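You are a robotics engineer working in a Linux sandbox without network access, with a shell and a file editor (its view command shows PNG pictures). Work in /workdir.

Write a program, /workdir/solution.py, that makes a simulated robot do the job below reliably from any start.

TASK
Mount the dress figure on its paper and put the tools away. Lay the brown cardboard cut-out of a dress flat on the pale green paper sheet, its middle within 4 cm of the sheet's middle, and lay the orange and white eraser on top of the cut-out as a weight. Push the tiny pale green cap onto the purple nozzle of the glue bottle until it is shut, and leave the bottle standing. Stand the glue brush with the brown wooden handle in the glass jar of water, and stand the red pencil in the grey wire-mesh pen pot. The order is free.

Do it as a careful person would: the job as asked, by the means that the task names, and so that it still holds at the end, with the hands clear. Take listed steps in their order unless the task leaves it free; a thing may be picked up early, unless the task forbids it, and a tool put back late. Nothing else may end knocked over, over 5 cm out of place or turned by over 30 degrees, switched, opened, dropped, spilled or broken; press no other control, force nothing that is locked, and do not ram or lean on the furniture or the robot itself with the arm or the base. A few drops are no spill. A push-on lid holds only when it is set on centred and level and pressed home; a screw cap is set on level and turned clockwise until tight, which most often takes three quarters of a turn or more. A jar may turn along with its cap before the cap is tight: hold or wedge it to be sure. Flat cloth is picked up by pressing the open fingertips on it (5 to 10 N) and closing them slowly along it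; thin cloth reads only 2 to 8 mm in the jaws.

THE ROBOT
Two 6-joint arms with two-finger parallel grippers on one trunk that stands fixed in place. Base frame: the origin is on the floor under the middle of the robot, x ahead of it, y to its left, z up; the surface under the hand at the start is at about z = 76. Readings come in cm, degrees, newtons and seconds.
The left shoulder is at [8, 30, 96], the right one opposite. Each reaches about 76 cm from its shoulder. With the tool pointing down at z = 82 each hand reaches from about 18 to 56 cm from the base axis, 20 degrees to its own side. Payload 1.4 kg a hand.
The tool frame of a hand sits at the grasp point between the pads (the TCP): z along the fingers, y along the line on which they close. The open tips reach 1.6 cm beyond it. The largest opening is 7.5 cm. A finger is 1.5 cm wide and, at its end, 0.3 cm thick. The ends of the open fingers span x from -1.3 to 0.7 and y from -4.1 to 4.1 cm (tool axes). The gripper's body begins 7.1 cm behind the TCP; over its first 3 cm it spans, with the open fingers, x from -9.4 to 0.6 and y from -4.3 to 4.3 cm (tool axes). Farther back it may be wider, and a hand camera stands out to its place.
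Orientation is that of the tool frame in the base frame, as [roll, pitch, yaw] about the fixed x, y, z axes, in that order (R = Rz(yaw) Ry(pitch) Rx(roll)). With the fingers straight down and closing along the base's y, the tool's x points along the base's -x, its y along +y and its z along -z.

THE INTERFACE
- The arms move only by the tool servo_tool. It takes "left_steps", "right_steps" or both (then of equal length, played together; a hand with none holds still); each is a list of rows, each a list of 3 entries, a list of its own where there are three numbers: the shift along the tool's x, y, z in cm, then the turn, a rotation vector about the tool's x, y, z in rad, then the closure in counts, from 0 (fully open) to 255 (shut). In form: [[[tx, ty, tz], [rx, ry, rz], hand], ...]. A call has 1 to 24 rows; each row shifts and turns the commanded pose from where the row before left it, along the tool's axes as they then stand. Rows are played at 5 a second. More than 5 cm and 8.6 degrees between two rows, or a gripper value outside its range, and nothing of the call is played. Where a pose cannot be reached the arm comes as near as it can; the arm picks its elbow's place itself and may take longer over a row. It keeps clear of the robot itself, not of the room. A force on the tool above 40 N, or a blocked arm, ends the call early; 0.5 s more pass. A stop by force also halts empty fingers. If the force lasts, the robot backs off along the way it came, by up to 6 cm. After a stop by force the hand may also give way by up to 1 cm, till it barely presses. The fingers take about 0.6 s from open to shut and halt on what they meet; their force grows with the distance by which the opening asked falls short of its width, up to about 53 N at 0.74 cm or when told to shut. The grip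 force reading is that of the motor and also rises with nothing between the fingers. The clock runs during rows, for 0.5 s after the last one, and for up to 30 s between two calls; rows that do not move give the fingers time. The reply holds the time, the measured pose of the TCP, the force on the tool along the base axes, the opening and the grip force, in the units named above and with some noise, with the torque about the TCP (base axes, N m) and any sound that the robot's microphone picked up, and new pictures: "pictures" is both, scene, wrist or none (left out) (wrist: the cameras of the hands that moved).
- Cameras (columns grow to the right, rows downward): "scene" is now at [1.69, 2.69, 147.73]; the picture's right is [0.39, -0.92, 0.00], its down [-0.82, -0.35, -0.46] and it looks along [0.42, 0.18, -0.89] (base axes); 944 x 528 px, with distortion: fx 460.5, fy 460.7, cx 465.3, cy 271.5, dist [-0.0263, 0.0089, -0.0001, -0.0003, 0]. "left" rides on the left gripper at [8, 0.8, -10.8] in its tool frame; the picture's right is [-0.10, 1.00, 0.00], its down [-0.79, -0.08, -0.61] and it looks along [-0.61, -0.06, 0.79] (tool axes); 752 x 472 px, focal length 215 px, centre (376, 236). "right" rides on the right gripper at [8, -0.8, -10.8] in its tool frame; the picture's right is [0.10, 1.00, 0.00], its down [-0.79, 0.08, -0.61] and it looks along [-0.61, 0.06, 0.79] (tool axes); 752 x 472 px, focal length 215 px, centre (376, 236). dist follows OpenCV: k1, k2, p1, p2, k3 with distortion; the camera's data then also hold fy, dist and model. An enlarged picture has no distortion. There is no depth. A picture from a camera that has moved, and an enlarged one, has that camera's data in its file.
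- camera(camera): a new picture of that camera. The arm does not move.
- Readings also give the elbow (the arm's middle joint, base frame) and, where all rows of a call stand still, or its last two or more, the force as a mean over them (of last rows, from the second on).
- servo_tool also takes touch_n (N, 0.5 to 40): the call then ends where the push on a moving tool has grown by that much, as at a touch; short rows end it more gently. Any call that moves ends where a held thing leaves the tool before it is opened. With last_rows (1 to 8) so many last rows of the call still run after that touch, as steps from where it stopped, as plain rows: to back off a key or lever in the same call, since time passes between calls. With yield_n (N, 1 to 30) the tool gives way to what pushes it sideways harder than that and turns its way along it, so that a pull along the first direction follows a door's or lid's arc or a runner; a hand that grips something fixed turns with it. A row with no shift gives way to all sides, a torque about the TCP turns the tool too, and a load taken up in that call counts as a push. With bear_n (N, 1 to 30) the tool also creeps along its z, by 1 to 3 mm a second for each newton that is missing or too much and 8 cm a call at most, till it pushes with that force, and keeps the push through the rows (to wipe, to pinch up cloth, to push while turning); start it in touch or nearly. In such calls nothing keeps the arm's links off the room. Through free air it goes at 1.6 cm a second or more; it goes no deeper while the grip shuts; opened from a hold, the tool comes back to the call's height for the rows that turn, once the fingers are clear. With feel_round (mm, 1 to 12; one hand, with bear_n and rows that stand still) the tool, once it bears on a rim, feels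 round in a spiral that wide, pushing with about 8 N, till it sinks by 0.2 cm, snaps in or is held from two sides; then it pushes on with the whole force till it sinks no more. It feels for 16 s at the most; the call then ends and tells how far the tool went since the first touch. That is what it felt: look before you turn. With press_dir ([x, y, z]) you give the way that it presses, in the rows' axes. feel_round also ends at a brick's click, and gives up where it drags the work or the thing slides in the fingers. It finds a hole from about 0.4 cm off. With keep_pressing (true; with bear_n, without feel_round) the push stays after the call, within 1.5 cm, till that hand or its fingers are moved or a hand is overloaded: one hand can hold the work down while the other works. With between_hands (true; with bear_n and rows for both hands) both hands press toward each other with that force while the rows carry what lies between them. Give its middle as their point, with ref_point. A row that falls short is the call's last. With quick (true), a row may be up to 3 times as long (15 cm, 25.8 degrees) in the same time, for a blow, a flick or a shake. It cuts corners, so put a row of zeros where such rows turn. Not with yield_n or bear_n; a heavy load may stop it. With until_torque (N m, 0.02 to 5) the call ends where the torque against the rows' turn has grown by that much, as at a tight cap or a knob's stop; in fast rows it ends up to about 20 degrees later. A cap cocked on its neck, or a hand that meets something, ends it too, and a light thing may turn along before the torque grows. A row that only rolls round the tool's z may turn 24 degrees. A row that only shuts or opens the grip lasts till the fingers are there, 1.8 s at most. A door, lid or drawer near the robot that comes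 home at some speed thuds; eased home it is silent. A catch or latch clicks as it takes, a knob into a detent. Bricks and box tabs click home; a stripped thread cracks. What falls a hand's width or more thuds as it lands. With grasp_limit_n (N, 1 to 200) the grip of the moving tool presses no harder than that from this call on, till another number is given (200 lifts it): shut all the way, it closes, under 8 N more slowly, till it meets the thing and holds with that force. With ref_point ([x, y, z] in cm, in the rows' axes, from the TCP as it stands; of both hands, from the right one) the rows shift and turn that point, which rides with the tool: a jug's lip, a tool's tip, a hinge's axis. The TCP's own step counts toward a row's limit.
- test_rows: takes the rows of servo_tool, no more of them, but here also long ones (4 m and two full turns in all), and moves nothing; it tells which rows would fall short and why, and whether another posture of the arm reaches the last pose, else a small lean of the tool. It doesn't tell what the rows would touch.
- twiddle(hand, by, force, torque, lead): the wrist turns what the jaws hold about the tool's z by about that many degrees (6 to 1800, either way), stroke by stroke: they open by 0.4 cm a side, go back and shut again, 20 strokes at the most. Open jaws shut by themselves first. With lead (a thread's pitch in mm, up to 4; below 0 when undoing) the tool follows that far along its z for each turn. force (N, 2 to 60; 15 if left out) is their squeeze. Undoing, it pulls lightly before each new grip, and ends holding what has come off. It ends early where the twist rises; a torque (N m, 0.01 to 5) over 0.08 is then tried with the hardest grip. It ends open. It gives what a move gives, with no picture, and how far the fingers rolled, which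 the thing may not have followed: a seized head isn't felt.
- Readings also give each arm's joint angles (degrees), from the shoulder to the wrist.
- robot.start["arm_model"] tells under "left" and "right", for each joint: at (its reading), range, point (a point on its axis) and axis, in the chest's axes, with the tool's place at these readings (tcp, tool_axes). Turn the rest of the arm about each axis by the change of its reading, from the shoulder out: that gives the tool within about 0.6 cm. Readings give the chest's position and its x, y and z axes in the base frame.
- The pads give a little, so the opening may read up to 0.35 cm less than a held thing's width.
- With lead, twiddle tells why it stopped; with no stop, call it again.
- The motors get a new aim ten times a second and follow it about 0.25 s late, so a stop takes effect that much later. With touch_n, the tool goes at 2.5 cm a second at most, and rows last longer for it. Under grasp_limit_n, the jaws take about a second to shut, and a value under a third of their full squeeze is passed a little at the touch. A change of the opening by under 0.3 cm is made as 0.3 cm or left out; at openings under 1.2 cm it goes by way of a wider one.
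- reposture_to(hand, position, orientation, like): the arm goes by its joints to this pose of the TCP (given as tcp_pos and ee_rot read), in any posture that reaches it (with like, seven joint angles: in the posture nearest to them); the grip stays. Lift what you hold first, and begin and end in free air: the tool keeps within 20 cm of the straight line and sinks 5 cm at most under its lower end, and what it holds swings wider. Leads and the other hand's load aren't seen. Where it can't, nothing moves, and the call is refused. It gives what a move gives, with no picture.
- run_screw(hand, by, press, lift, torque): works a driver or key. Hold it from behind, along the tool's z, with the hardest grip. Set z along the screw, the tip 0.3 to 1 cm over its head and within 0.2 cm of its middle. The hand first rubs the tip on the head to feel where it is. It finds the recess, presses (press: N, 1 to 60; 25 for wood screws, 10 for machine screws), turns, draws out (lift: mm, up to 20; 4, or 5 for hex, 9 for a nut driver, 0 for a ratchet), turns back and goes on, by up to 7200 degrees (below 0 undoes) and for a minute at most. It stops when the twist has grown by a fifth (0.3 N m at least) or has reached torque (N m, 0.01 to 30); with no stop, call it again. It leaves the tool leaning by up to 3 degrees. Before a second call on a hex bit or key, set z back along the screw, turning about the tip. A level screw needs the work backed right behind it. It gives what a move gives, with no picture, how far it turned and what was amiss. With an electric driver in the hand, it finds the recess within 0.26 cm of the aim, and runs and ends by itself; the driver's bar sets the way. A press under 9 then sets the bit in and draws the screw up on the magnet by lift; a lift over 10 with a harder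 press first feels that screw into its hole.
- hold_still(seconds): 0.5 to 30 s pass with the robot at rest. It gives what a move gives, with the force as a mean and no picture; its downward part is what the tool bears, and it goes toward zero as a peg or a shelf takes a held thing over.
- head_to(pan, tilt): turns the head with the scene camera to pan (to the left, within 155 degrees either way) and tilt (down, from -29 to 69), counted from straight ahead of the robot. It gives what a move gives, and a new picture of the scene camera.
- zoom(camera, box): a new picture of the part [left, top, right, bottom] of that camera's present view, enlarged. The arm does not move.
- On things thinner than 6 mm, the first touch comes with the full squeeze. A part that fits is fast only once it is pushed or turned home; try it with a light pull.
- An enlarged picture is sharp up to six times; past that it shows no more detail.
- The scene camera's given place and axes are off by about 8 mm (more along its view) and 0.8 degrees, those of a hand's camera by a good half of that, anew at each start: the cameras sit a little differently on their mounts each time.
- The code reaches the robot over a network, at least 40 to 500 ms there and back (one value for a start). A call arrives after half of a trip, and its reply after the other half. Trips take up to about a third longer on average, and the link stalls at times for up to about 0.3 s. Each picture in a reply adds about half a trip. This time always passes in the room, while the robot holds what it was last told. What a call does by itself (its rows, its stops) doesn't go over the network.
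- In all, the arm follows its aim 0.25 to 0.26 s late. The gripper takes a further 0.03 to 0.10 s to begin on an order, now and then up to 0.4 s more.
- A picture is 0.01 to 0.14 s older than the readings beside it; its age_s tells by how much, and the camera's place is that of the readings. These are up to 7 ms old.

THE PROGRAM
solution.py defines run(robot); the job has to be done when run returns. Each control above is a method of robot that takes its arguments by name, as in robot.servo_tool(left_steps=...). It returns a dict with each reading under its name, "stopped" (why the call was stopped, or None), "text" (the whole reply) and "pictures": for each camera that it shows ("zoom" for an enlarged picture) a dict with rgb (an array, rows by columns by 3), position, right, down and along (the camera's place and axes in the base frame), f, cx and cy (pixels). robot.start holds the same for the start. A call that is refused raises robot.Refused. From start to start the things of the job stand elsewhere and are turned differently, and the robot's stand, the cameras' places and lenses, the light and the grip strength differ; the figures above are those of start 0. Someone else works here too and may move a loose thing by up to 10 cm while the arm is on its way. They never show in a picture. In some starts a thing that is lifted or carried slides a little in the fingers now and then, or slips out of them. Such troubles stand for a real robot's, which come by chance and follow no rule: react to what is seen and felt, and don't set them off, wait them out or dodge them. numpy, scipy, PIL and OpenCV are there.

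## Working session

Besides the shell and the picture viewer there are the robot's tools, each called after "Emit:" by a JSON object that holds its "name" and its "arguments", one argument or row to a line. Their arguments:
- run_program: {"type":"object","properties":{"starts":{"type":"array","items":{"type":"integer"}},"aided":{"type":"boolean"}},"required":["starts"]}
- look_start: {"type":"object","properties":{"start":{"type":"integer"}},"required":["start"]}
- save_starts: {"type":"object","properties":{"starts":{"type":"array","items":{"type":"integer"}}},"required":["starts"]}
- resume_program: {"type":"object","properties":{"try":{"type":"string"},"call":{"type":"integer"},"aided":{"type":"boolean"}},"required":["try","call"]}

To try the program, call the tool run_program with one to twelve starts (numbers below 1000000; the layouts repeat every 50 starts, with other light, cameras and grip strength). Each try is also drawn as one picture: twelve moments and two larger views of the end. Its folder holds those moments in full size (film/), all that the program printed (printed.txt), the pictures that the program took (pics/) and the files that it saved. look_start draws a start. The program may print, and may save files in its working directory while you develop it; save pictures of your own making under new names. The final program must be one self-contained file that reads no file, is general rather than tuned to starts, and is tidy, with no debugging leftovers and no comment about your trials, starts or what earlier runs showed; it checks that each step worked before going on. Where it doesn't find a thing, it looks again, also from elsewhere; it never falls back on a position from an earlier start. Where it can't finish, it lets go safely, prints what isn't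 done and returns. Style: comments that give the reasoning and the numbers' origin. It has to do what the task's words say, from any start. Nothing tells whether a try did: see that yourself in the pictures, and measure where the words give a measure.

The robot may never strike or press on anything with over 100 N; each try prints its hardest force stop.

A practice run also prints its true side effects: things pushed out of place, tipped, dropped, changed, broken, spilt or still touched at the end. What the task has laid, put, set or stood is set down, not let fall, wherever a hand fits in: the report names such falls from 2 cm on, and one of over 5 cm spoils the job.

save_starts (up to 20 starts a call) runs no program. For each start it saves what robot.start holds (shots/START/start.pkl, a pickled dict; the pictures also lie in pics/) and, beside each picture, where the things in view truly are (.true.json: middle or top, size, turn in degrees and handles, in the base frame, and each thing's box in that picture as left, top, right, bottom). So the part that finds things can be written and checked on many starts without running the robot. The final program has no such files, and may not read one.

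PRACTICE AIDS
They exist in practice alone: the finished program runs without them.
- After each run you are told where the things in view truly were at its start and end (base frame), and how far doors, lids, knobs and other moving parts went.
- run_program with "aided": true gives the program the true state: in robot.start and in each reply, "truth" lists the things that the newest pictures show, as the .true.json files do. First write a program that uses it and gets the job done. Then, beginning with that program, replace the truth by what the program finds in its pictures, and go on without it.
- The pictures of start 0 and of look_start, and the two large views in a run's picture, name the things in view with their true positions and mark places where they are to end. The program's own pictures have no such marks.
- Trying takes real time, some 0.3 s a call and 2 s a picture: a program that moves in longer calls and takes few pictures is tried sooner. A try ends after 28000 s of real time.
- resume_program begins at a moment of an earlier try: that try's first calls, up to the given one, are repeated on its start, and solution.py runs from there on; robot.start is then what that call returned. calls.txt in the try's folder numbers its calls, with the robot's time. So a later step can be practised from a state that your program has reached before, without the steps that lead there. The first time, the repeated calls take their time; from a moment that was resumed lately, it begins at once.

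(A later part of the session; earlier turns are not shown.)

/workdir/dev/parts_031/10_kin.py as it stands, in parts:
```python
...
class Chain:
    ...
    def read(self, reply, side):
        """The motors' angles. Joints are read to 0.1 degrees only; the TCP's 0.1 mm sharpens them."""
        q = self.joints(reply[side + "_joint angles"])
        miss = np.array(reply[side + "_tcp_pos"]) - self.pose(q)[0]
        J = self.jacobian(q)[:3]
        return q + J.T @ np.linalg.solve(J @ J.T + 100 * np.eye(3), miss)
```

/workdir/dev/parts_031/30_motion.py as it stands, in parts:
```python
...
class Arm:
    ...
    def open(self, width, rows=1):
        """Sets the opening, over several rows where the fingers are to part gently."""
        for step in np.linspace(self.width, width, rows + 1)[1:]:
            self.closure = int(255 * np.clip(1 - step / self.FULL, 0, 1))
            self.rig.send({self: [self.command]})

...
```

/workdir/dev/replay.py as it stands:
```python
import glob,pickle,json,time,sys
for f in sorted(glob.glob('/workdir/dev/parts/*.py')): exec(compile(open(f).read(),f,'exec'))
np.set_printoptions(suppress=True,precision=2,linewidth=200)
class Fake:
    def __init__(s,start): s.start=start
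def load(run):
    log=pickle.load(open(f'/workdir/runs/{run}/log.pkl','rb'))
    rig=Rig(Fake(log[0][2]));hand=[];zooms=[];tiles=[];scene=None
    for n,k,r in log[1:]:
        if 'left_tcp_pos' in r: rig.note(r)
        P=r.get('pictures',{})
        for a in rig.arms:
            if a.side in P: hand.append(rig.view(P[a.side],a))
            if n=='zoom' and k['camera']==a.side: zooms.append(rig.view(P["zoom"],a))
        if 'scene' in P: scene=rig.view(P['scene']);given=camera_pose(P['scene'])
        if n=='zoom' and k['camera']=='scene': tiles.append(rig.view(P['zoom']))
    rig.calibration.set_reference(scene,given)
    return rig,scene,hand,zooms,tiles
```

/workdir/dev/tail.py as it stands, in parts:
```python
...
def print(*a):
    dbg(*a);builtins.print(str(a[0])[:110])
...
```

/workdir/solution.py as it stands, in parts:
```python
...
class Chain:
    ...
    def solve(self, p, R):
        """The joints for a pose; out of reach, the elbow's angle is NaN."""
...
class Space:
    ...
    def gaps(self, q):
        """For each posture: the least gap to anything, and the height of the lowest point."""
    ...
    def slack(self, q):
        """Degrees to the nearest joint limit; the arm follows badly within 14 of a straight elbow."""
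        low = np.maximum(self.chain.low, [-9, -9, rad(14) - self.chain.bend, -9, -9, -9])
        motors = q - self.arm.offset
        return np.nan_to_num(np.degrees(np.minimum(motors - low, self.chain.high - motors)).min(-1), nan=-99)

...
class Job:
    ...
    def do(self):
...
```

```bash
cd /workdir; cat dev/parts/25_see.py; cat dev/ed.py dev/judge.py dev/build.sh; diff -r dev/parts_031 dev/parts
```

```text
# ---------------------------------------------------------------- finding things

class Edge:
    """Points on the border of a patch of one colour, with their outward normals.

    An edge that faces away from the camera is seen `rise` higher (the top of a side wall).
    `depth` is how far inward from each point the patch has its middle.
    """

    def __init__(self, colour, weight, points, normals, depth, rise=0.0):
        self.colour, self.weight, self.rise = colour, weight, rise
        self.points, self.normals = np.float32(points), np.float32(normals)
        self.depth = np.float32(np.broadcast_to(depth, len(points)))


def slab(colour, profile, low, high, count):
    """The edge of a flat thing, symmetric about its x axis; `profile` lists (x, half width)."""
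    half = np.array(profile, float)
    loop = np.vstack([half, half[::-1] * [1, -1], half[:1]])
    length = np.r_[0, np.cumsum(norm(np.diff(loop, axis=0)))]
    at = (np.arange(count) + 0.5) / count * length[-1]
    here, ahead = (np.column_stack([np.interp(s, length, c) for c in loop.T] + [np.full(count, low)])
                   for s in (at, at + 0.01))
    return Edge(colour, 1.0, here, unit(np.cross(UP, ahead - here)), half[:, 1].max() / 2, high - low)


def arc(colour, weight, x, radius, middle, half=80, count=7, outward=1, depth=9.0, lip=0.0):
    """Part of a circle round a thing's x axis; angles are degrees from the side facing the camera.

    `lip` leans the normals along the axis, so that the edge also shows from the side.
    """
    out = turn(0, rad(middle + np.linspace(-half, half, count))) @ UP
    return Edge(colour, weight, radius * out + [x, 0, 0], unit(outward * out + [lip, 0, 0]), min(radius, depth))


def flanks(colour, weight, profile, count):
    """The two side lines of a round thing; `profile` lists (x, radius)."""
    stations, radii = np.transpose(profile)
    x, side = grid(np.linspace(stations[0], stations[-1], 2 * count + 1)[1::2], [-1, 1])
    radius = np.interp(x, stations, radii)
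    return Edge(colour, weight, np.column_stack([x, radius * side, 0 * x]), np.outer(side, [0, 1, 0]), radius)


def end(colour, weight, x, outward):
    return Edge(colour, weight, [[x, 0, 0]], [[outward, 0, 0]], 1.0)


def cap_edges(x):
    """The cap, a cone 2.3 cm long, with its open rim at x."""
    rim, top = (x, 0.75), (x + 2.3, 0.52)
    return [flanks("mint", 1, [rim, top], 4), arc("mint", 0.8, *rim, 0, lip=-0.7), arc("mint", 0.8, *top, 180, lip=0.7)]


class Shape:
    """What a thing looks like. Its x axis is its long one; round things spin on it to face a camera.

    On the table it has the attitude `rest`, its origin `level` above the top, and looks the same again
    after a turn by `symmetry` (0: any turn). The first edge's colour shows `core` above its origin,
    or `ring` to one side of that where something may lie on it.
    `bulk` lists cylinders (from x, to x, radius) that hold it. A score of `sure` is a clear sighting.
    """

    def __init__(self, edges, bulk, sure, symmetry=0.0, flat=False, rest=np.eye(3), level=0.0,
                 core=0.0, ring=0.0, step=0.5):
        self.edges, self.bulk, self.sure, self.flat = edges, bulk, sure, flat
        self.symmetry, self.rest, self.level, self.step = symmetry, rest, level, step
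        self.cores = core * UP + np.unique(ring * heading(rad(np.arange(0, 360, 45))), axis=0)
        self.reach = max(norm((edge.points @ rest.T)[:, :2]).max() for edge in edges)
        self.stick = not flat and self.reach > 6
        self.turns = np.arange(0, symmetry, min(1.3 * step / self.reach, 0.3)) if symmetry else np.zeros(1)
        self.slides = np.diag([1, 1, 1, 1, 1, 1 / self.reach])[[0, 1, 5] if symmetry else [0, 1]]

    def score(self, view, p, R, gap):
        """For each pose, the share of the outline that shows as a step in colour (1: all of it)."""
        p = np.reshape(p, (-1, 3))
        eye, R = view.p - p, np.broadcast_to(R, (len(p), 3, 3))
        if not self.flat:
            side = unit(np.cross(eye, R[..., 0])) * np.copysign(1, np.sum(eye * R[..., 0], -1, keepdims=True))
            R = np.stack([R[..., 0], side, np.cross(R[..., 0], side)], -1)
        axes, origin = np.float32(inverse(R) @ view.R), np.float32(-eye @ view.R)[:, None]
        total = 0.0
        for edge in self.edges:
            points, normals = edge.points @ axes + origin, edge.normals @ axes
            if edge.rise:
                points += edge.rise * axes[:, 2:] * (np.sum(points * normals, -1, keepdims=True) > 0)
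            pairs = np.stack([points - np.minimum(gap, edge.depth)[:, None] * normals, points + gap * normals])
            inner, outer = sample(view.colour(edge.colour), view.image(pairs), np.nan)
            step = np.nan_to_num(inner - outer)
            soft = 0.08 if edge.colour == "grey" else 0.4      # glass and mesh are faint
            # Of the sheet only a corner may show: then it is where it plainly is not that tells its long side.
            missing = 0.7 * (inner < 0.2) if edge.colour == "sheet" else 0
            total = total + edge.weight * np.mean((1 + soft) * step / (np.abs(step) + soft) - missing, -1)
        return total / sum(edge.weight for edge in self.edges)

    def search(self, view, middle, radius, count=3):
        """The likeliest poses on the table within `radius` of `middle`, from one picture."""
        x, y = grid(*[np.arange(-radius, radius, self.step)] * 2)
        p = np.column_stack([x + middle[0], y + middle[1], np.full(len(x), TABLE + self.level)])
        shown = np.any(sample(view.colour(self.edges[0].colour), view.project(p[:, None] + self.cores)) > 0.3, 1)
        p, Rs = p[shown & (np.hypot(x, y) < radius)], turn(2, self.turns) @ self.rest
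        scores = np.array([self.score(view, p, R, self.step) for R in Rs] if len(p) else [[]])
        found = []
        while len(found) < count and scores.size and scores.max() > min(0.25, 0.7 * self.sure):
            k, i = np.unravel_index(scores.argmax(), scores.shape)
            found.append((p[i], Rs[k]))
            scores[:, norm(p - p[i]) < 3] = 0
        return found

    def refine(self, views, p, R, moves, gaps):
        """Climbs the score over `moves` (rows of shift and turn for a step of 1 cm), ever finer."""
        steps = np.transpose(grid(*[[0, -1, 1]] * len(moves))) @ moves
        for gap in gaps:
            for size in (gap, gap / 2, gap / 4):
                for _ in range(5):
                    ps, Rs = p + size * steps[:, :3], rot(size * steps[:, 3:]) @ R
                    best = sum(self.score(view, ps, Rs, gap) for view in views).argmax()
                    p, R = ps[best], Rs[best]
                    if best == 0:
                        break
        return p, R


# Sizes in cm, measured on enlarged pictures.
UPRIGHT = turn(1, -np.pi / 2)
DRESS = [(-8.6, 2.4), (-8.2, 2.35), (-7.65, 0.65), (-3.95, 0.65), (-3.8, 3.35), (-1.5, 3.25), (0.3, 2.7),
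         (1.75, 1.95), (2.85, 1.3), (4.5, 1.65), (6.2, 2.2), (6.95, 0.6), (8.0, 0.75), (8.6, 0.3)]
SHEET = 14.75, 10.5                     # half its length and width
SEAT, TIP = 10.9, 12.8                  # the heights of the shut cap's rim and of the nozzle's tip
BOTTLE = [flanks("purple", 1, [(9.3, 1.12), (10.5, 1.1)], 3), arc("purple", 1, 9.3, 1.12, 0),
          flanks("label", 0.8, [(2, 1.95), (6, 1.95)], 4)]
BOTTLE_BULK = [(0, 8.5, 2.0), (8.5, 10.5, 1.2), (10.5, 13.1, 0.6)]
SHAPES = {
    "sheet": Shape([slab("sheet", [(-SHEET[0], SHEET[1]), SHEET], 0.1, 0.1, 80)], [], 0.25, np.pi, True,
                   ring=10.0, step=1.5),
    "cut-out": Shape([slab("brown", DRESS, 0.2, 0.3, 56)], [], 0.55, 2 * np.pi, True, core=0.3, step=0.6),
    # Only the orange sleeve stands out; the white end juts 2.3 cm from one of its ends.
    "eraser": Shape([slab("orange", [(-1.95, 1.1), (1.95, 1.1)], -0.6, 0.6, 24)], [(-4.2, 4.2, 1.0)], 0.5,
                    np.pi, True, level=0.6, core=0.6, step=0.4),
    "pencil": Shape([flanks("red", 1, [(-6.7, 0.39), (6.7, 0.39)], 12), end("red", 0.1, -6.7, -1),
                     end("red", 0.1, 6.7, 1)], [(-8.8, 8.8, 0.4)], 0.6, np.pi, level=0.4),
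    "brush": Shape([flanks("brown", 1, [(-9.2, 0.2), (-1, 0.55), (2, 0.58), (4.8, 0.48)], 10),
                    flanks("brown", 0.3, [(7.1, 0.85), (9.2, 0.9)], 2), end("brown", 0.1, -9.2, -1),
                    end("brown", 0.1, 4.8, 1), end("brown", 0.1, 7.1, -1), end("brown", 0.1, 9.2, 1)],
                   [(-9.2, 9.2, 0.7)], 0.65, 2 * np.pi, level=0.6),
    "cap": Shape(cap_edges(0), [(0, 2.3, 0.75)], 0.65, rest=UPRIGHT, core=1.2, step=0.3),
    "fallen cap": Shape(cap_edges(0), [(0, 2.3, 0.75)], 0.76, 2 * np.pi, rest=turn(1, 0.1), level=0.75, step=0.3),
    "bottle": Shape(BOTTLE + [arc("purple", 0.7, 10.5, 1.1, 180), flanks("purple", 0.5, [(11.6, 0.33), (12.8, 0.17)], 3)],
                    BOTTLE_BULK, 0.42, rest=UPRIGHT, core=10.0, step=0.4),
    "shut bottle": Shape(BOTTLE + cap_edges(SEAT), BOTTLE_BULK, 0.42, rest=UPRIGHT, core=10.2, ring=0.9, step=0.3),
    # The jar shows by the water in it, which stands 4.4 cm high, and by its rim.
    "jar": Shape([arc("grey", 1.5, 4.4, 3.2, 180, count=11), arc("grey", 0.7, 4.4, 3.2, 0, 50),
                  flanks("grey", 0.7, [(0.6, 3.3), (4.4, 3.3)], 4), arc("grey", 0.7, 0.4, 3.2, 0),
                  arc("grey", 1, 8.7, 3.3, 180, count=11, depth=0.2),
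                  arc("grey", 0.7, 8.5, 2.9, 180, 60, outward=-1, depth=0.2)],
                 [(0, 8.8, 3.5)], 0.47, rest=UPRIGHT, core=4.4, step=0.4),
    "pot": Shape([arc("grey", 1, 0.8, 4.1, 180), arc("grey", 1, 0.1, 4.15, 0),
                  flanks("grey", 1, [(1, 4.1), (9, 4.1)], 5), arc("grey", 1, 9.6, 4.15, 180, count=11, depth=0.2),
                  arc("grey", 1, 9.0, 3.8, 180, 60, outward=-1, depth=0.2),
                  arc("grey", 1, 9.4, 3.65, 0, 60, outward=-1, depth=0.2)],
                 [(0, 9.8, 4.1)], 0.5, rest=UPRIGHT, core=0.5, step=0.4),
}


class Thing:
    """A thing of the job, the shapes that it may take, and its shape and pose as last seen (None: lost)."""

    def __init__(self, *names):
        self.name, self.shapes = names[0], [SHAPES[name] for name in names]
        self.shape, self.p, self.R = self.shapes[0], None, None
        self.shown = np.inf             # its score in the head's picture when it was last found
        self.laid = False               # set down by a hand since it was last gripped, and not let fall
        self.vessel = None              # what it has been stood in
        self.fast = False               # snapped onto another thing, and so no longer followed

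    @property
    def pose(self):
        return Poses(self.p, self.R)

    @property
    def standing(self):
        return self.p is not None and self.shape.rest is UPRIGHT

    def at(self, x):
        return self.p + x * self.R[:, 0]

    def score(self, view):
        return self.shape.score(view, self.p, self.R, 0.5)[0]
def sub(f,a,b,n=1):
    s=open('/workdir/dev/parts/'+f).read();assert s.count(a)>=1,(f,a);open('/workdir/dev/parts/'+f,'w').write(s.replace(a,b) if n==0 else s.replace(a,b,n))
def between(f,a,b,new):
    s=open('/workdir/dev/parts/'+f).read();i=s.index(a);j=s.index(b,i) if b else len(s);open('/workdir/dev/parts/'+f,'w').write(s[:i]+new+s[j:])
# usage: judge.py RUNPREFIX : last truths of aided logs
exec(open('/workdir/dev/t_plan.py').read().split("if __name__")[0])
for run in sorted(glob.glob(f'/workdir/runs/{sys.argv[1]}*')):
    log=pickle.load(open(run+'/log.pkl','rb'));T={};T0={};mv={}
    for n,k,r in log:
        for t in r.get('truth',[]):
            T[t['name']]=t;T0.setdefault(t['name'],t)
    if not T: print(run,'no truth');continue
    g=lambda n:T[NAME[n]];c=lambda n:np.array(g(n)['centre'])
    R=turn(2,rad(g('cut-out')['yaw']+90));e=(c('eraser')-c('cut-out'))@R;ey=(g('eraser')['yaw']-g('cut-out')['yaw']-90+90)%180-90
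    m=np.interp(e[0],*np.transpose(DRESS),0,0)-abs(e[1])
    snap=any('snap' in (r.get('heard') or '') for n,k,r in log);F=max(norm(np.array(r[s+'_wrist_force'])) for n,k,r in log for s in('left','right') if s+'_wrist_force' in r)
    mv={n:round(float(norm((c(n)-T0[NAME[n]]['centre'])[:2])),1) for n in('sheet','bottle','jar','pot')}
    print(run[14:],f"fig {norm((c('cut-out')-c('sheet'))[:2]):.1f} t{g('cut-out')['tilt']} er {e[:2].round(1)} y{ey:.0f} m{m:.1f} t{g('eraser')['tilt']} snap {snap}",*(f"{s} z{g(s)['foot_top_z']}" for s in('pencil','brush')),{k:v for k,v in mv.items() if v>.4},f'F{F:.0f}',[k for k in T if k not in NAME.values() and norm(np.array(T[k]['centre'])-T0[k]['centre'])>.5 and 'rose' not in k and 'star' not in k and 'heart' not in k])
#!/bin/bash
cd /workdir; cat dev/parts/*.py dev/rec.py dev/tail.py > solution.py; python3 -c "import ast;ast.parse(open('solution.py').read())"
diff -r dev/parts_031/28_body.py dev/parts/28_body.py
33,36c33,36
<     """Spheres, in tool axes, that fill a thing held at the pose `hold` in the tool's frame."""
<     bulk = shape.bulk or [(-shape.reach, shape.reach, 0.6)]
<     return np.array([[*(hold.p + x * hold.R[:, 0]), r] for low, high, r in bulk
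<                      for x in np.linspace(low + r, high - r, 2 + int((high - low) / 3))])
---
>     """Spheres that fill a thing at the pose `hold`, or else that line its outline."""
>     spheres = [(x, 0, 0, r) for low, high, r in shape.bulk for x in np.linspace(low + r, high - r, 2 + int((high - low) / 3))]
>     spheres = np.array(spheres or [(*point, 0.4) for point in shape.edges[0].points[::3]])
>     return np.column_stack([hold.p + spheres[:, :3] @ hold.R.T, spheres[:, 3]])
54,55c54,55
<     def __init__(self, arm, things, width, load=NO_LOAD):
<         self.arm, self.chain = arm, arm.chain
---
>     def __init__(self, arm, things, width, load=NO_LOAD, floor=FLOOR):
>         self.arm, self.chain, self.floor = arm, arm.chain, floor
113,114c113,114
<     def route(self, start, goal):
<         """Joint waypoints that keep clear and do their travel above the floor level.
---
>     def route(self, start, goal, margin=1.0):
>         """Joint waypoints that keep clear, if they can by `margin`, and do their travel above the floor level.
132c132
<         needed, ground = min(1.0, gaps.min() - 0.2), min(TABLE + 2.0, lowest.min() - 0.3)
---
>         needed, ground = min(margin, gaps.min() - 0.2), min(TABLE + 2.0, lowest.min() - 0.3)
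138c138
<         danger = 6 * ramp(low, self.FLOOR, self.FLOOR - 8) + 6 * ramp(gap, 4, 0.5) ** 2
---
>         danger = 6 * ramp(low, self.floor, (self.floor + TABLE) / 2) + 6 * ramp(gap, 4, 0.5) ** 2
143a144,145
>             if before[0] < 0 and needed > 0.1:
>                 return self.route(start, goal, 0.1)
diff -r dev/parts_031/35_plan.py dev/parts/35_plan.py
347c347
<     width, spine = thing.shape.edges[0].points[:, 1].max(), load_spheres(thing.shape, thing.pose)[:, :3]
---
>     width, body = thing.shape.edges[0].points[:, 1].max(), load_spheres(thing.shape, thing.pose)
363,364c363,364
<             swept = spine + np.linspace(0, [shift, thing.R[:, 1] * (thing.R[:, 1] @ shift)], 4)[1:, :, None]
<             knocks = sum(ramp(norm((swept - other.p)[..., :2]).min(-1) - other.shape.reach - width, 0.5, -2).mean()
---
>             swept = body[:, :3] + np.linspace(0, [shift, thing.R[:, 1] * (thing.R[:, 1] @ shift)], 4)[1:, :, None]
>             knocks = sum(ramp((norm((swept - other.p)[..., :2]) - body[:, 3]).min(-1) - other.shape.reach, 0.5, -2).mean()
368c368,369
<             cost = path.cost[0] + 8 * knocks + 4 * ramp(room(spine + shift).min() - width, 2.5, -0.5) + onward / 2
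---
>             cramped = ramp((room(body[:, :3] + shift) - body[:, 3]).min(), 2.5, -0.5)
>             cost = path.cost[0] + 8 * knocks + 4 * cramped + onward / 2
diff -r dev/parts_031/50_job.py dev/parts/50_job.py
36c36
<                 or not np.isfinite(best_pose(space, tool[None], HOVER))):
---
>                 or not best_pose(space, tool[None], HOVER) < best_pose(space, planned[None], HOVER) + 2):
57a58
>         """The room for the loaded arm. A flat thing is kept low where the way is known to be free."""
59c60,62
<         return Space(arm, step.others, arm.width, load_spheres(step.thing.shape, hold))
---
>         known = all(other.p is not None or other.fast for other in step.others)
>         floor = TABLE + 3 if step.thing.shape.flat and known else Space.FLOOR
>         return Space(arm, step.others, arm.width, load_spheres(step.thing.shape, hold), floor)
```

```bash
cd /workdir; for s in 429 442 427 388; do echo == $s; ls -la runs/032_start$s | head -20; cat runs/032_start$s/printed.txt | tail -5; tail -5 runs/032_start$s/debug.txt | cut -c1-220; tail -3 runs/032_start$s/calls.txt | cut -c1-200; done; cat dev/t_plan.py | head -60
```

```text
== 429
total 1396
drwxr-xr-x   4 agent agent    4096 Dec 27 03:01 .
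drwxr-xr-x 119 agent agent    4096 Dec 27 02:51 ..
-rw-r--r--   1 agent agent    1762 Jan  1  1970 calls.txt
-rw-r--r--   1 agent agent    2907 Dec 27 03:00 debug.txt
drwxr-xr-x   2 agent agent    4096 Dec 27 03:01 film
-rw-r--r--   1 agent agent 1297580 Jan  1  1970 film.png
drwxr-xr-x   2 agent agent    4096 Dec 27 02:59 pics
-rw-r--r--   1 agent agent      55 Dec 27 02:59 printed.txt
-rw-r--r--   1 agent agent   99160 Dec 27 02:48 solution.py
Looking again: the eraser is not to be seen from above
75  plan WeighDown eraser 9.6 right
75  plan SetAside eraser 9.5 right
79    spot eraser hand True 1.00/1.00 [ 33.35 -44.65  76.6 ] ([34.2, -44.9, 76.6], -140.0, 0)
79   measure eraser True
87 lifted eraser r tilt22 w2.17 bel [ 33.17 -44.67  80.63] true ([33.8, -44.8, 80.9], -154.0, 8) tgt (array([ 13.3 , -22.18,  76.05]), ([14.9, -22.3, 76.3], 111.0, 1))
85 199.4 s servo_tool
86 203.2 s servo_tool
87 206.2 s servo_tool
== 442
total 1480
drwxr-xr-x   4 agent agent    4096 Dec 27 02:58 .
drwxr-xr-x 119 agent agent    4096 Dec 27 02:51 ..
-rw-r--r--   1 agent agent    1517 Jan  1  1970 calls.txt
-rw-r--r--   1 agent agent    2285 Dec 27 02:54 debug.txt
drwxr-xr-x   2 agent agent    4096 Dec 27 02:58 film
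-rw-r--r--   1 agent agent 1381166 Jan  1  1970 film.png
drwxr-xr-x   2 agent agent    4096 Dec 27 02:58 pics
-rw-r--r--   1 agent agent     169 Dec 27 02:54 printed.txt
-rw-r--r--   1 agent agent   99160 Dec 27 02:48 solution.py
Looking again: the eraser lies otherwise than planned for
Looking again: stopped in row 10 (right hand): the force on the tool passed its limit at 40 N (the readings ar
59   measure eraser True
63 Looking again: stopped in row 10 (right hand): the force on the tool passed its limit at 40 N (the readings are from after the stop); the commanded pose is now the measured one
71    spot eraser 1 True 0.80/0.65 [72.21  3.21 76.6 ] ([71.9, 1.7, 76.6], -93.0, 0)
71  drag eraser 19.6 right [[ 2.64  3.28 -0.3 ]]
71  plan WeighDown eraser inf None
74 156.7 s servo_tool
75 156.8 s camera
76 156.9 s zoom
== 427
total 129568
drwxr-xr-x   4 agent agent      4096 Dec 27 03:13 .
drwxr-xr-x 119 agent agent      4096 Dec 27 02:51 ..
-rw-r--r--   1 agent agent      6805 Jan  1  1970 calls.txt
-rw-r--r--   1 agent agent      6836 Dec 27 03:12 debug.txt
drwxr-xr-x   2 agent agent      4096 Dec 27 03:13 film
-rw-r--r--   1 agent agent   1369371 Jan  1  1970 film.png
-rw-r--r--   1 agent agent 131156594 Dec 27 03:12 log.pkl
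drwxr-xr-x   2 agent agent     12288 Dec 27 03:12 pics
-rw-r--r--   1 agent agent        38 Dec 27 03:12 printed.txt
-rw-r--r--   1 agent agent     99160 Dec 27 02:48 solution.py
Not done: stand the pencil in the pot
304    spot pencil 11 False 0.33/0.30 [ 46.04 -25.76  84.61] ([45.8, -26.5, 86.1], -100.0, 9)
304    spot pencil 11 False 0.33/0.30 [ 46.04 -25.76  84.61] ([45.8, -26.5, 86.1], -100.0, 9)
322    spot pencil 11 False 0.33/0.30 [ 45.83 -24.58  84.7 ] ([45.8, -26.5, 86.1], -100.0, 9)
322    spot pencil 11 False 0.33/0.30 [ 45.83 -24.58  84.7 ] ([45.8, -26.5, 86.1], -100.0, 9)
322 Not done: stand the pencil in the pot
320 684.8 s camera
321 685.4 s camera
322 691.2 s servo_tool
== 388
total 73316
drwxr-xr-x   4 agent agent     4096 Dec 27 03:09 .
drwxr-xr-x 119 agent agent     4096 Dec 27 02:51 ..
-rw-r--r--   1 agent agent     4456 Jan  1  1970 calls.txt
-rw-r--r--   1 agent agent     5588 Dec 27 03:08 debug.txt
drwxr-xr-x   2 agent agent     4096 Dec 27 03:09 film
-rw-r--r--   1 agent agent  1328931 Jan  1  1970 film.png
-rw-r--r--   1 agent agent 73604477 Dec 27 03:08 log.pkl
drwxr-xr-x   2 agent agent     4096 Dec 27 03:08 pics
-rw-r--r--   1 agent agent      266 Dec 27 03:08 printed.txt
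-rw-r--r--   1 agent agent    99160 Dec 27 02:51 solution.py
Looking again: the eraser lies otherwise than planned for
Looking again: the eraser lies otherwise than planned for
Looking again: the eraser lies otherwise than planned for
Looking again: the eraser lies otherwise than planned for
Done: all five steps are checked.
197 over brush l tilt52 w0.53 bel [58.38  1.97 96.48] true ([58.1, 1.4, 96.4], 30.0, 82) tgt (array([59.7 ,  2.92, 76.  ]), ([59.5, 2.2, 80.4], -106.0, 0))
203   lift_off [56.54  2.04 92.47]
204    remains jar 0.94
211    spot brush 1 True 0.76/0.62 [58.78  1.46 84.12] ([58.2, 0.6, 84.3], 42.0, 59)
211 Done: all five steps are checked.
209 486.7 s servo_tool
210 492.7 s servo_tool
211 493.0 s camera
exec(open('/workdir/dev/replay.py').read())
sys.path.insert(0,'/workdir/dev');from lay import truth
NAME={'sheet':'green paper sheet','cut-out':'cardboard dress cut-out','eraser':'eraser','pencil':'pencil','brush':'glue brush','cap':'glue bottle cap','bottle':'glue bottle','jar':'brush water jar','pot':'pen pot'}
def world(s,W=None):
    T=truth(s)[0];W=W or {n:Thing(n) for n in NAME}
    for n in NAME:
        t=T.get(NAME[n]);w=W[n]
        if t is None: continue
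        y=rad(t.get('yaw',0)+(90 if n=='cut-out' else 0));c=np.array(t['centre'],float)
        if n=='sheet':
            C=np.array(t['corners']);c=C.mean(0);e=max([C[1]-C[0],C[2]-C[1]],key=norm);y=np.arctan2(e[1],e[0])
        w.p=np.r_[(c+heading(np.array(y))*{'eraser':-1.15,'pencil':.4}.get(n,0))[:2],76+w.shape.level];w.R=turn(2,y)@w.shape.rest
    return W
STAT=[]
if __name__=='__main__':
  for s in ([int(a) for a in sys.argv[1:]] or range(50)):
    job=Job(Fake(pickle.load(open(f'/workdir/shots/{s}/start.pkl','rb'))));W=world(s,{t.name:t for t in job.things});o=[];t0=time.time()
    def room():
        x,y=np.meshgrid(np.arange(0,100,.5),np.arange(-80,80,.5));P=np.stack([x,y,0*x+76],-1);bare=x>17
        for t in job.things:
            if t.p is None: continue
            L=np.abs((P-t.p)@(t.R@t.shape.rest.T));E=np.abs(np.vstack([e.points for e in t.shape.edges])@t.shape.rest.T).max(0)+1
            bare&=~((L[...,0]<E[0])&(L[...,1]<E[1]))
        for q in truth(s)[1]: bare&=norm((P-q['centre'])[...,:2])>6
        d=np.float32(.5*ndimage.distance_transform_edt(bare));return lambda p:sample(d,2*(p[...,:2]+[0,80]))
    job.scout.room=room
    def drag(t,arm,holds):
        P=tool_at(t.pose,holds);tip=P.p+1.6*P.R[:,:,2];sh=(tip[-1]-tip[0])*[1,1,0];sh-=1.2*unit(sh);Q=arm.chain.solve(P.p,P.R)
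        o.append(f'RAKE {t.name} b{norm((tip[0]-t.p)[:2]):.1f} {arm.side[0]} {sh[:2].round()} t{np.degrees(np.arccos(-P.R[0,2,2])):.0f}>{np.degrees(np.arccos(-P.R[-1,2,2])):.0f} e{np.degrees(Q[0,2]):.0f} g{Space(arm,[x for x in job.things if x is not t],0).gaps(Q)[0].min():.1f}');t.p=t.p+sh
    def pick(step,arm,hold): job.held=step,arm,hold
    def put(step):
        _,arm,hold=job.held;tool=step.release(arm,hold);c=step.plan([arm])[0];t=step.thing
        if c>3 or isinstance(step,SetAside) or len(sys.argv)>1: o.append(f"{type(step).__name__[:5]} {t.name} {arm.side[0]} {c:.1f} t{np.degrees(np.arccos(-tool_at(t.pose,hold).R[2,2])):.0f}>{np.degrees(np.arccos(-tool.R[2,2])):.0f}")
        if isinstance(step,StandIn):
            sp=job.carrying();Q=arm.chain.solve(tool.p+step.rise*UP,tool.R);ob=sp.obscurity(Q,hold)
            if ob>Scout.DIM:
                arm.travel=lambda sp_,q,*a:o.append(f'vis {t.name} {ob:.2f}>{sp.obscurity(q,hold):.2f} {np.degrees(q-Q).round()}');job.scout.make_way(sp,Q,lambda q:sp.obscurity(q,hold))
        try:
            sp=job.carrying();g=tool_at(t.pose,hold);Q0=arm.chain.solve(g.p+np.outer([HOVER,1.5],UP),g.R);G=sp.gaps(Q0)[0];q0=Q0[int(G[0]<min(.8,G[1]-.3))];way=sp.route(q0,arm.chain.solve(tool.p+step.rise*UP,tool.R));W_=np.vstack([q0,way]);G,L=sp.gaps(np.linspace(W_[:-1],W_[1:],30))
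            if t.shape.flat and step.target:
                P_,R_=arm.chain.pose(np.linspace(W_[:-1],W_[1:],30));C_=P_+apply(R_,hold.p);goal=tool.p+tool.R@hold.p;hz=(C_[...,2]-goal[2])[norm((C_-goal)[...,:2])<5].max();STAT.append((s,t.name,hz,G.min(),L.min()))
            if G.min()<.9 or (len(sys.argv)>1 and t.shape.flat): o.append(f'at{(tool.p+tool.R@hold.p)[:2].round(1)} gap{G.min():.1f} low{L.min():.1f} via {arm.chain.pose(way)[0].round().tolist()}')
        except Trouble: o.append(f'NOWAY {t.name} {tool.p} {tool.R[:,2]} {(tool.R@hold.R)[:,0]} {sp.gaps(arm.chain.solve(tool.p+np.outer([0,4,8,11],[1,0,0])+step.rise*UP,tool.R))}')
        t.p,t.R=tool.p+tool.R@hold.p,tool.R@hold.R;t.laid=True
        if isinstance(step,CapBottle): t.fast=True;t.p=None
    job.rake,job.pick,job.put=drag,pick,put
    for st in job.steps:
        for k in range(4):
            if not st.ready() or st.done(): break
            try: job.work(st)
            except Trouble as e: o.append(f'NONE {st.thing.name}');break
        if not st.done(): o.append('undone '+st.thing.name)
    if o: print(s,' | '.join(o),f'{time.time()-t0:.0f}s',flush=True)
  for n in('cut-out','eraser'):
    A=np.array([x[2:] for x in STAT if x[1]==n]);print(n,len(A),'high',np.mean(A[:,0]>5),'gap',np.sort(A[:,1])[:8],'low',np.sort(A[:,2])[:8])
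```

```bash
cd /workdir; cat dev/replay.py; for s in 29 42 2; do /usr/bin/time -f "%M KB %e s" python3 dev/t_plan.py $s 2>&1 | cut -c1-300 | grep -v "^cut-out\|^eraser"; done; cat /sys/fs/cgroup/memory.events 2>/dev/null; cat /sys/fs/cgroup/memory.max /sys/fs/cgroup/memory.peak 2>/dev/null; cat runs/032_start442/debug.txt | cut -c1-200
```

```text
import glob,pickle,json,time,sys
for f in sorted(glob.glob('/workdir/dev/parts/*.py')): exec(compile(open(f).read(),f,'exec'))
np.set_printoptions(suppress=True,precision=2,linewidth=200)
class Fake:
    def __init__(s,start): s.start=start
def load(run):
    log=pickle.load(open(f'/workdir/runs/{run}/log.pkl','rb'))
    rig=Rig(Fake(log[0][2]));hand=[];zooms=[];tiles=[];scene=None
    for n,k,r in log[1:]:
        if 'left_tcp_pos' in r: rig.note(r)
        P=r.get('pictures',{})
        for a in rig.arms:
            if a.side in P: hand.append(rig.view(P[a.side],a))
            if n=='zoom' and k['camera']==a.side: zooms.append(rig.view(P["zoom"],a))
        if 'scene' in P: scene=rig.view(P['scene']);given=camera_pose(P['scene'])
        if n=='zoom' and k['camera']=='scene': tiles.append(rig.view(P['zoom']))
    rig.calibration.set_reference(scene,given)
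    return rig,scene,hand,zooms,tiles
bash: line 264: /usr/bin/time: No such file or directory
bash: line 264: /usr/bin/time: No such file or directory
bash: line 264: /usr/bin/time: No such file or directory
21    spot bottle 11 True 0.79/0.58 [49.92 14.7  76.  ] ([49.6, 14.6, 82.4], 9.0, 0)
21    spot pot 11 True 0.84/0.78 [66.47 15.3  76.  ] ([66.3, 14.9, 80.9], -70.0, 0)
21    spot jar 11 True 0.64/0.56 [52.27  5.15 76.  ] ([52.0, 4.9, 80.4], -57.0, 0)
21    spot sheet 11 True 0.92/0.87 [34.34 -6.88 76.  ] ([34.0, -7.0, 76.2], None, None)
21    spot cut-out 11 True 0.95/0.88 [ 59.   -19.21  76.  ] ([58.5, -19.6, 76.2], -93.0, 0)
21    spot eraser 11 True 0.85/0.66 [71.07  2.92 76.6 ] ([71.0, 1.5, 76.6], -89.0, 0)
21    spot pencil 11 True 1.00/0.99 [41.09 35.38 76.4 ] ([40.8, 35.4, 76.4], -57.0, 0)
21    spot brush 11 True 0.95/0.87 [50.81 37.16 76.6 ] ([50.8, 36.7, 76.6], 76.0, 1)
21    spot cap 11 True 0.94/0.80 [38.13 15.29 76.  ] 0.72/0.58 [71.17 34.92 76.75] ([38.0, 15.0, 77.1], -90.0, 0)
21  plan MountFigure cut-out 0.7 right
24    spot cut-out hand True 0.98/0.94 [ 59.  -19.1  76. ] ([58.5, -19.6, 76.2], -93.0, 0)
24   measure cut-out True
29 lifted cut-out r tilt9 w1.22 bel [ 58.72 -19.13  80.07] true ([58.2, -19.6, 80.2], -93.0, 1) tgt (array([34.34, -6.88, 76.  ]), ([34.0, -7.0, 76.2], None, None))
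31    remains sheet 1.0
31   measure sheet True
31 over cut-out r tilt10 w1.22 bel [34.32 -6.76 80.04] true ([34.1, -7.4, 80.2], -51.0, 0) tgt (array([34.34, -6.88, 76.  ]), ([34.0, -7.0, 76.2], None, None))
36   lift_off [ 29.83 -10.85  77.94]
37    remains sheet 1.0
44    spot cut-out 1 True 0.93/0.87 [34.51 -7.24 76.  ] ([34.1, -7.5, 76.3], -51.0, 0)
44  drag eraser 10.0 right [[-8.06 -5.8   0.49]]
44  plan WeighDown eraser inf None
49    spot eraser hand True 0.62/0.34 [71.57  3.82 76.6 ] ([71.0, 1.5, 76.6], -89.0, 0)
49   measure eraser True
49 Looking again: the eraser lies otherwise than planned for
54  drag eraser 18.7 right [[ 2.34  3.76 -0.32]]
54  plan WeighDown eraser inf None
59    spot eraser hand True 0.71/0.55 [71.44  4.09 76.6 ] ([71.0, 1.5, 76.6], -89.0, 0)
59   measure eraser True
63 Looking again: stopped in row 10 (right hand): the force on the tool passed its limit at 40 N (the readings are from after the stop); the commanded pose is now the measured one
71    spot eraser 1 True 0.80/0.65 [72.21  3.21 76.6 ] ([71.9, 1.7, 76.6], -93.0, 0)
71  drag eraser 19.6 right [[ 2.64  3.28 -0.3 ]]
71  plan WeighDown eraser inf None
```

```bash
cd /workdir; grep -v "^21 " runs/032_start388/debug.txt | cut -c1-200 | head -50; for s in 446 448; do grep -B4 -A4 "otherwise" runs/032_start$s/debug.txt | cut -c1-200; done
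cat > dev/mem.py <<'E'
import resource,sys
sys.argv=['x']+sys.argv[1:]
exec(open('/workdir/dev/t_plan.py').read())
E
for s in 29 42; do python3 -c "
import resource,sys,atexit
atexit.register(lambda:print('peak MB',resource.getrusage(resource.RUSAGE_SELF).ru_maxrss/1024))
sys.argv=['x','$s']
exec(open('/workdir/dev/t_plan.py').read())" 2>&1 | cut -c1-300 | tail -4; done
```

```text
25    spot cut-out hand True 0.96/0.90 [ 55.96 -12.65  76.  ] ([55.4, -13.6, 76.2], -52.0, 0)
25   measure cut-out True
30 lifted cut-out r tilt9 w1.24 bel [ 55.81 -12.77  79.98] true ([55.3, -13.6, 80.0], -52.0, 1) tgt (array([ 34.34, -11.56,  76.  ]), ([34.0, -12.0, 76.2], None, None))
32    remains sheet 1.0
32   measure sheet True
32 over cut-out r tilt10 w1.24 bel [ 34.2  -11.59  79.94] true ([33.8, -12.5, 80.0], -21.0, 1) tgt (array([ 34.34, -11.56,  76.  ]), ([34.0, -12.0, 76.2], None, None))
37   lift_off [ 31.83 -17.39  77.9 ]
38    remains sheet 1.0
45    spot cut-out 1 True 0.93/0.89 [ 33.98 -12.19  76.  ] ([33.5, -12.7, 76.3], -21.0, 1)
45  drag eraser 5.5 right [[-5.52 -8.69  0.15]]
45  plan WeighDown eraser inf None
50    spot eraser hand True 0.97/0.87 [71.15 -3.93 76.6 ] ([69.4, -4.2, 76.6], 112.0, 0)
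50   measure eraser True
50 Looking again: the eraser lies otherwise than planned for
55  drag eraser 6.6 right [[-5.37 -8.28  0.5 ]]
55  plan WeighDown eraser inf None
60    spot eraser hand True 0.86/0.72 [70.11 -3.4  76.6 ] ([69.4, -4.2, 76.6], 112.0, 0)
60   measure eraser True
60 Looking again: the eraser lies otherwise than planned for
65  drag eraser 7.8 right [[-5.45 -8.57  0.08]]
65  plan WeighDown eraser inf None
70    spot eraser hand True 0.70/0.58 [70.23 -3.03 76.6 ] ([69.4, -4.2, 76.6], 112.0, 0)
70   measure eraser True
70 Looking again: the eraser lies otherwise than planned for
75  drag eraser 8.7 right [[-7.42 -6.73  0.45]]
75  plan WeighDown eraser inf None
80    spot eraser hand True 0.86/0.73 [70.13 -3.43 76.6 ] ([69.4, -4.2, 76.6], 112.0, 0)
80   measure eraser True
91    spot eraser 1 True 0.84/0.68 [ 61.98 -10.86  76.6 ] ([61.0, -10.5, 76.6], 112.0, 0)
91  plan WeighDown eraser 2.7 right
96    spot eraser hand True 1.00/0.83 [ 61.98 -10.46  76.6 ] ([61.0, -10.5, 76.6], 112.0, 0)
96   measure eraser True
96 Looking again: the eraser lies otherwise than planned for
99  plan WeighDown eraser 2.8 right
104    spot eraser hand True 0.86/0.78 [ 62.33 -10.76  76.6 ] ([61.0, -10.5, 76.6], 112.0, 0)
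104   measure eraser True
114 lifted eraser r tilt31 w2.26 bel [ 62.   -10.57  79.98] true ([59.9, -10.4, 80.1], 138.0, 3) tgt (array([ 33.98, -12.19,  76.  ]), ([33.5, -12.7, 76.3], -21.0, 1))
117    spot cut-out hand True 0.82/0.76 [ 33.76 -11.66  76.  ] ([33.5, -12.7, 76.3], -21.0, 1)
117   measure cut-out True
117 over eraser r tilt32 w2.24 bel [ 33.67 -12.86  80.82] true ([33.5, -15.4, 81.1], -85.0, 1) tgt (array([ 33.76, -11.66,  76.  ]), ([33.5, -12.7, 76.3], -21.0, 1))
123   lift_off [ 33.6  -12.76  78.55]
124    remains cut-out 1.11
131    spot eraser 1 True 0.91/0.78 [ 33.35 -13.26  76.9 ] ([32.9, -14.6, 76.9], -84.0, 0)
131  plan CapBottle cap 0.2 left
135    spot cap hand True 0.95/0.93 [38.07 10.45 76.  ] 0.94/0.66 [37.49  9.58 76.75] ([38.0, 10.0, 77.1], -90.0, 0)
135   measure cap True
139 lifted cap l tilt0 w1.33 bel [38.06 10.62 80.48] true ([37.8, 10.0, 81.9], -107.0, 2) tgt (array([46.5 ,  6.32, 76.  ]), ([46.2, 5.6, 82.4], -22.0, 0))
142    spot bottle hand True 0.79/0.65 [46.35  6.6  76.  ] ([46.2, 5.6, 82.4], -22.0, 0)
142   measure bottle True
142 over cap l tilt0 w1.32 bel [46.55  6.3  90.48] true ([46.4, 5.6, 92.0], -87.0, 2) tgt (array([46.35,  6.6 , 76.  ]), ([46.2, 5.6, 82.4], -22.0, 0))
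52  drag eraser 7.1 right [[ 6.59 -7.46  0.01]]
52  plan WeighDown eraser 5.6 right
57    spot eraser hand True 0.83/0.75 [63.25  1.95 76.6 ] ([63.4, 2.5, 76.6], 75.0, 0)
57   measure eraser True
57 Looking again: the eraser lies otherwise than planned for
62  drag eraser 7.7 right [[ 4.74 -9.15  0.09]]
62  plan WeighDown eraser 6.5 right
67    spot eraser hand True 0.99/0.98 [63.55  1.57 76.6 ] ([63.4, 2.5, 76.6], 75.0, 0)
67   measure eraser True
46    spot cut-out 1 True 0.94/0.87 [ 28.09 -11.59  76.  ] ([28.5, -11.8, 76.3], -89.0, 1)
46  plan WeighDown eraser 4.4 left
51    spot eraser hand True 1.00/0.99 [56.12 -6.1  76.6 ] ([55.0, -6.1, 76.6], 180.0, 0)
51   measure eraser True
51 Looking again: the eraser lies otherwise than planned for
54  plan WeighDown eraser 4.1 right
59    spot eraser hand True 0.86/0.75 [55.9  -5.63 76.6 ] ([55.0, -6.1, 76.6], 180.0, 0)
59   measure eraser True
71 lifted eraser r tilt22 w2.2 bel [56.03 -5.66 80.61] true ([55.0, -6.2, 80.6], -180.0, 2) tgt (array([ 28.09, -11.59,  76.  ]), ([28.5, -11.8, 76.3], -89.0, 1))
29 SetAs cut-out r 7.7 t0>0 | at[ 54. -24.] gap1.3 low77.3 via [[29.0, -45.0, 89.0], [51.0, -27.0, 92.0], [55.0, -27.0, 82.0]] | Mount cut-out r 7.0 t10>10 | at[ 14.7 -21.8] gap0.6 low77.9 via [[47.0, -20.0, 92.0], [25.0, -20.0, 95.0], [25.0, -20.0, 80.0], [20.0, -20.0, 80.0]] | Weigh eraser r 5.5 t
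cut-out 1 high 0.0 gap [0.6] low [77.91]
eraser 1 high 0.0 gap [0.33] low [77.45]
peak MB 235.3828125
42 Mount cut-out r 0.7 t10>10 | at[34.  -6.9] gap5.2 low79.9 via [[29.0, -11.0, 82.0]] | RAKE eraser b2.9 r [-7. -5.] t63>47 e31 g0.5 | Weigh eraser r 4.0 t41>41 | at[33.3 -7.5] gap3.8 low79.3 via [[54.0, -8.0, 93.0], [33.0, -7.0, 82.0]] | CapBo cap l 0.2 t0>0 | Stand pencil l 0.3 t10>62 | Stand bru
cut-out 1 high 0.0 gap [5.19] low [79.85]
eraser 1 high 1.0 gap [3.82] low [79.3]
peak MB 336.015625
```

```bash
cd /workdir; cat > dev/rerun.py <<'E'
# replays a logged try through the code that ran it: env=rerun(run); hook; env['go']()
import pickle,os,sys,numpy as np
class End(BaseException): pass
class Play:
    class Refused(Exception): pass
    def __init__(s,log,stop): s.log=log;s.i=0;s.start=log[0][2];s.stop=stop or len(log)-1
    def __getattr__(s,n):
        def f(**k):
            if s.i>=s.stop: raise End
            s.i+=1;assert s.log[s.i][0]==n,(s.i,n,s.log[s.i][0]);return s.log[s.i][2]
        return f
def rerun(run,stop=None,src=None):
    np.set_printoptions(suppress=True,precision=2,linewidth=200)
    d=f'/workdir/runs/{run}';env={};s=src or open(d+'/solution.py').read().split('import pickle\nclass Rec')[0];exec(compile(s,'sol','exec'),env)
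    rob=env['rob']=Play(pickle.load(open(d+'/log.pkl','rb')),stop);job=env['job']=env['Job'](rob)
    def go():
        try: job.do()
        except End: pass
    env['go']=go;return env
E
cat > /tmp/a.py <<'E'
exec(open('/workdir/dev/rerun.py').read())
E=rerun('032_start388',105);bp=E['best_pose']
def hook(space,tools,rise):
    r=bp(space,tools,rise)
    if len(tools.p)==1 and sys._getframe(1).f_code.co_name=='approach':
        q=space.chain.solve(tools.p,tools.R);print(E['rob'].i,r,tools.p,np.degrees(q),space.gaps(q)[0],space.slack(q))
    return r
E['best_pose']=hook;E['go']()
import resource;print(resource.getrusage(resource.RUSAGE_SELF).ru_maxrss/1024)
E
time python3 /tmp/a.py
```

```text
25 [0.71] [[ 51.23 -16.46  77.69]] [[ 17.49  56.7   66.51  47.47  -3.62 -21.05]] [4.09] [38.68]
25 [0.71] [[ 51.14 -16.63  77.69]] [[ 17.34  56.34  67.2   47.16  -3.69 -21.44]] [4.09] [39.]
50 [inf] [[71.22 -2.51 77.34]] [[ 17.43  86.34  31.28   4.13 -11.84  52.76]] [-0.09] [3.81]
50 [7.73] [[70.73 -2.97 77.34]] [[ 17.01  83.22  37.74   0.92 -12.76  52.18]] [0.71] [10.27]
Looking again: the eraser lies otherwise than planned for
60 [inf] [[70.55 -1.92 77.09]] [[  17.94   81.55   46.35   -2.49  -38.42 -103.84]] [-0.24] [10.18]
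60 [10.62] [[70.83 -2.42 77.09]] [[  17.38   81.99   45.34   -1.66  -38.88 -104.26]] [0.33] [9.77]
Looking again: the eraser lies otherwise than planned for
70 [inf] [[70.85 -0.55 77.56]] [[ 20.74  88.25  24.29  22.52  -2.74 117.26]] [0.26] [-3.18]
70 [13.19] [[70.81 -0.95 77.56]] [[ 20.83  85.21  30.58  19.23  -1.27 118.73]] [0.26] [3.11]
Looking again: the eraser lies otherwise than planned for
80 [9.09] [[70.88 -2.69 77.09]] [[  17.21   81.62   46.17   -2.27  -38.62 -104.02]] [0.46] [10.01]
80 [10.26] [[70.96 -2.28 77.09]] [[  17.31   83.06   42.98    0.01  -39.51 -104.84]] [0.36] [9.18]
96 [inf] [[ 61.7  -10.68  78.13]] [[ 13.67  73.68  36.32  57.13  -5.82 110.62]] [2.9] [8.85]
96 [2.66] [[ 61.69 -11.07  78.13]] [[ 13.46  72.02  39.67  55.27  -5.43 112.36]] [2.9] [9.62]
Looking again: the eraser lies otherwise than planned for
104 [2.78] [[ 61.49 -10.45  78.16]] [[21.83 68.7  45.05 41.87 20.55 57.19]] [3.55] [17.58]
104 [2.74] [[ 61.14 -10.15  78.16]] [[22.27 67.92 46.6  41.26 20.73 57.62]] [3.55] [19.13]
470.625
real	0m28.406s
user	0m27.724s
sys	0m0.960s
```

```bash
cd /workdir; ls runs/032_start442/pics | tail -22 | grep png; python3 -c "
from PIL import Image
import glob
f=sorted(glob.glob('runs/032_start442/pics/*zoom*.png'));print(f)
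ims=[Image.open(x).convert('RGB').resize((600,377)) for x in f[-3:]]
o=Image.new('RGB',(1800,377))
for i,m in enumerate(ims):o.paste(m,(600*i,0))
o.save('/tmp/z.png')"
```

```text
040_scene.png
047_scene.png
056_scene.png
061_right.png
062_zoom.png
069_scene.png
074_right.png
075_zoom.png
090_scene.png
095_right.png
096_zoom.png
['runs/032_start442/pics/062_zoom.png', 'runs/032_start442/pics/075_zoom.png', 'runs/032_start442/pics/096_zoom.png']
```

View /tmp/z.png

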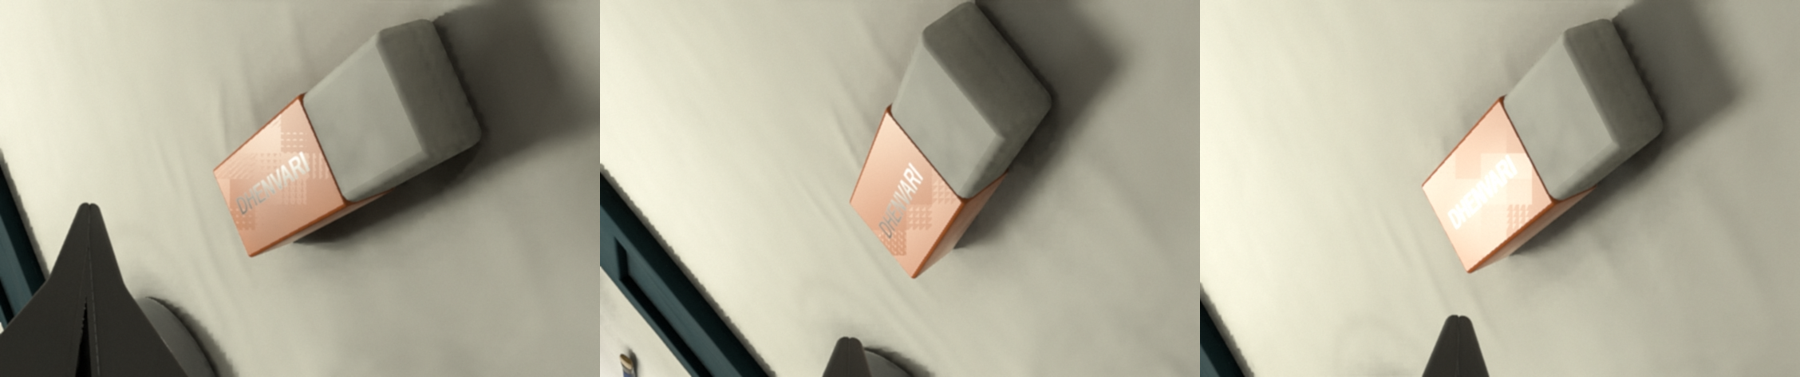

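```bash
cd /workdir; cat > /tmp/b.py <<'E'
import pickle,glob,re,numpy as np
from PIL import Image
ims=[]
for run in sorted(glob.glob('/workdir/runs/03[12]*')):
    try: log=pickle.load(open(run+'/log.pkl','rb'))
    except Exception: continue
    for l in open(run+'/debug.txt'):
        if 'spot eraser hand' in l:
            i=int(l.split()[0]);ims.append(Image.fromarray(log[i][2]['pictures']['zoom']['rgb']).resize((300,188)));break
o=Image.new('RGB',(1800,188*4))
for i,m in enumerate(ims[:24]):o.paste(m,(300*(i%6),188*(i//6)))
o.save('/tmp/z.png')
E
python3 /tmp/b.py
```

```text
(no output)
```

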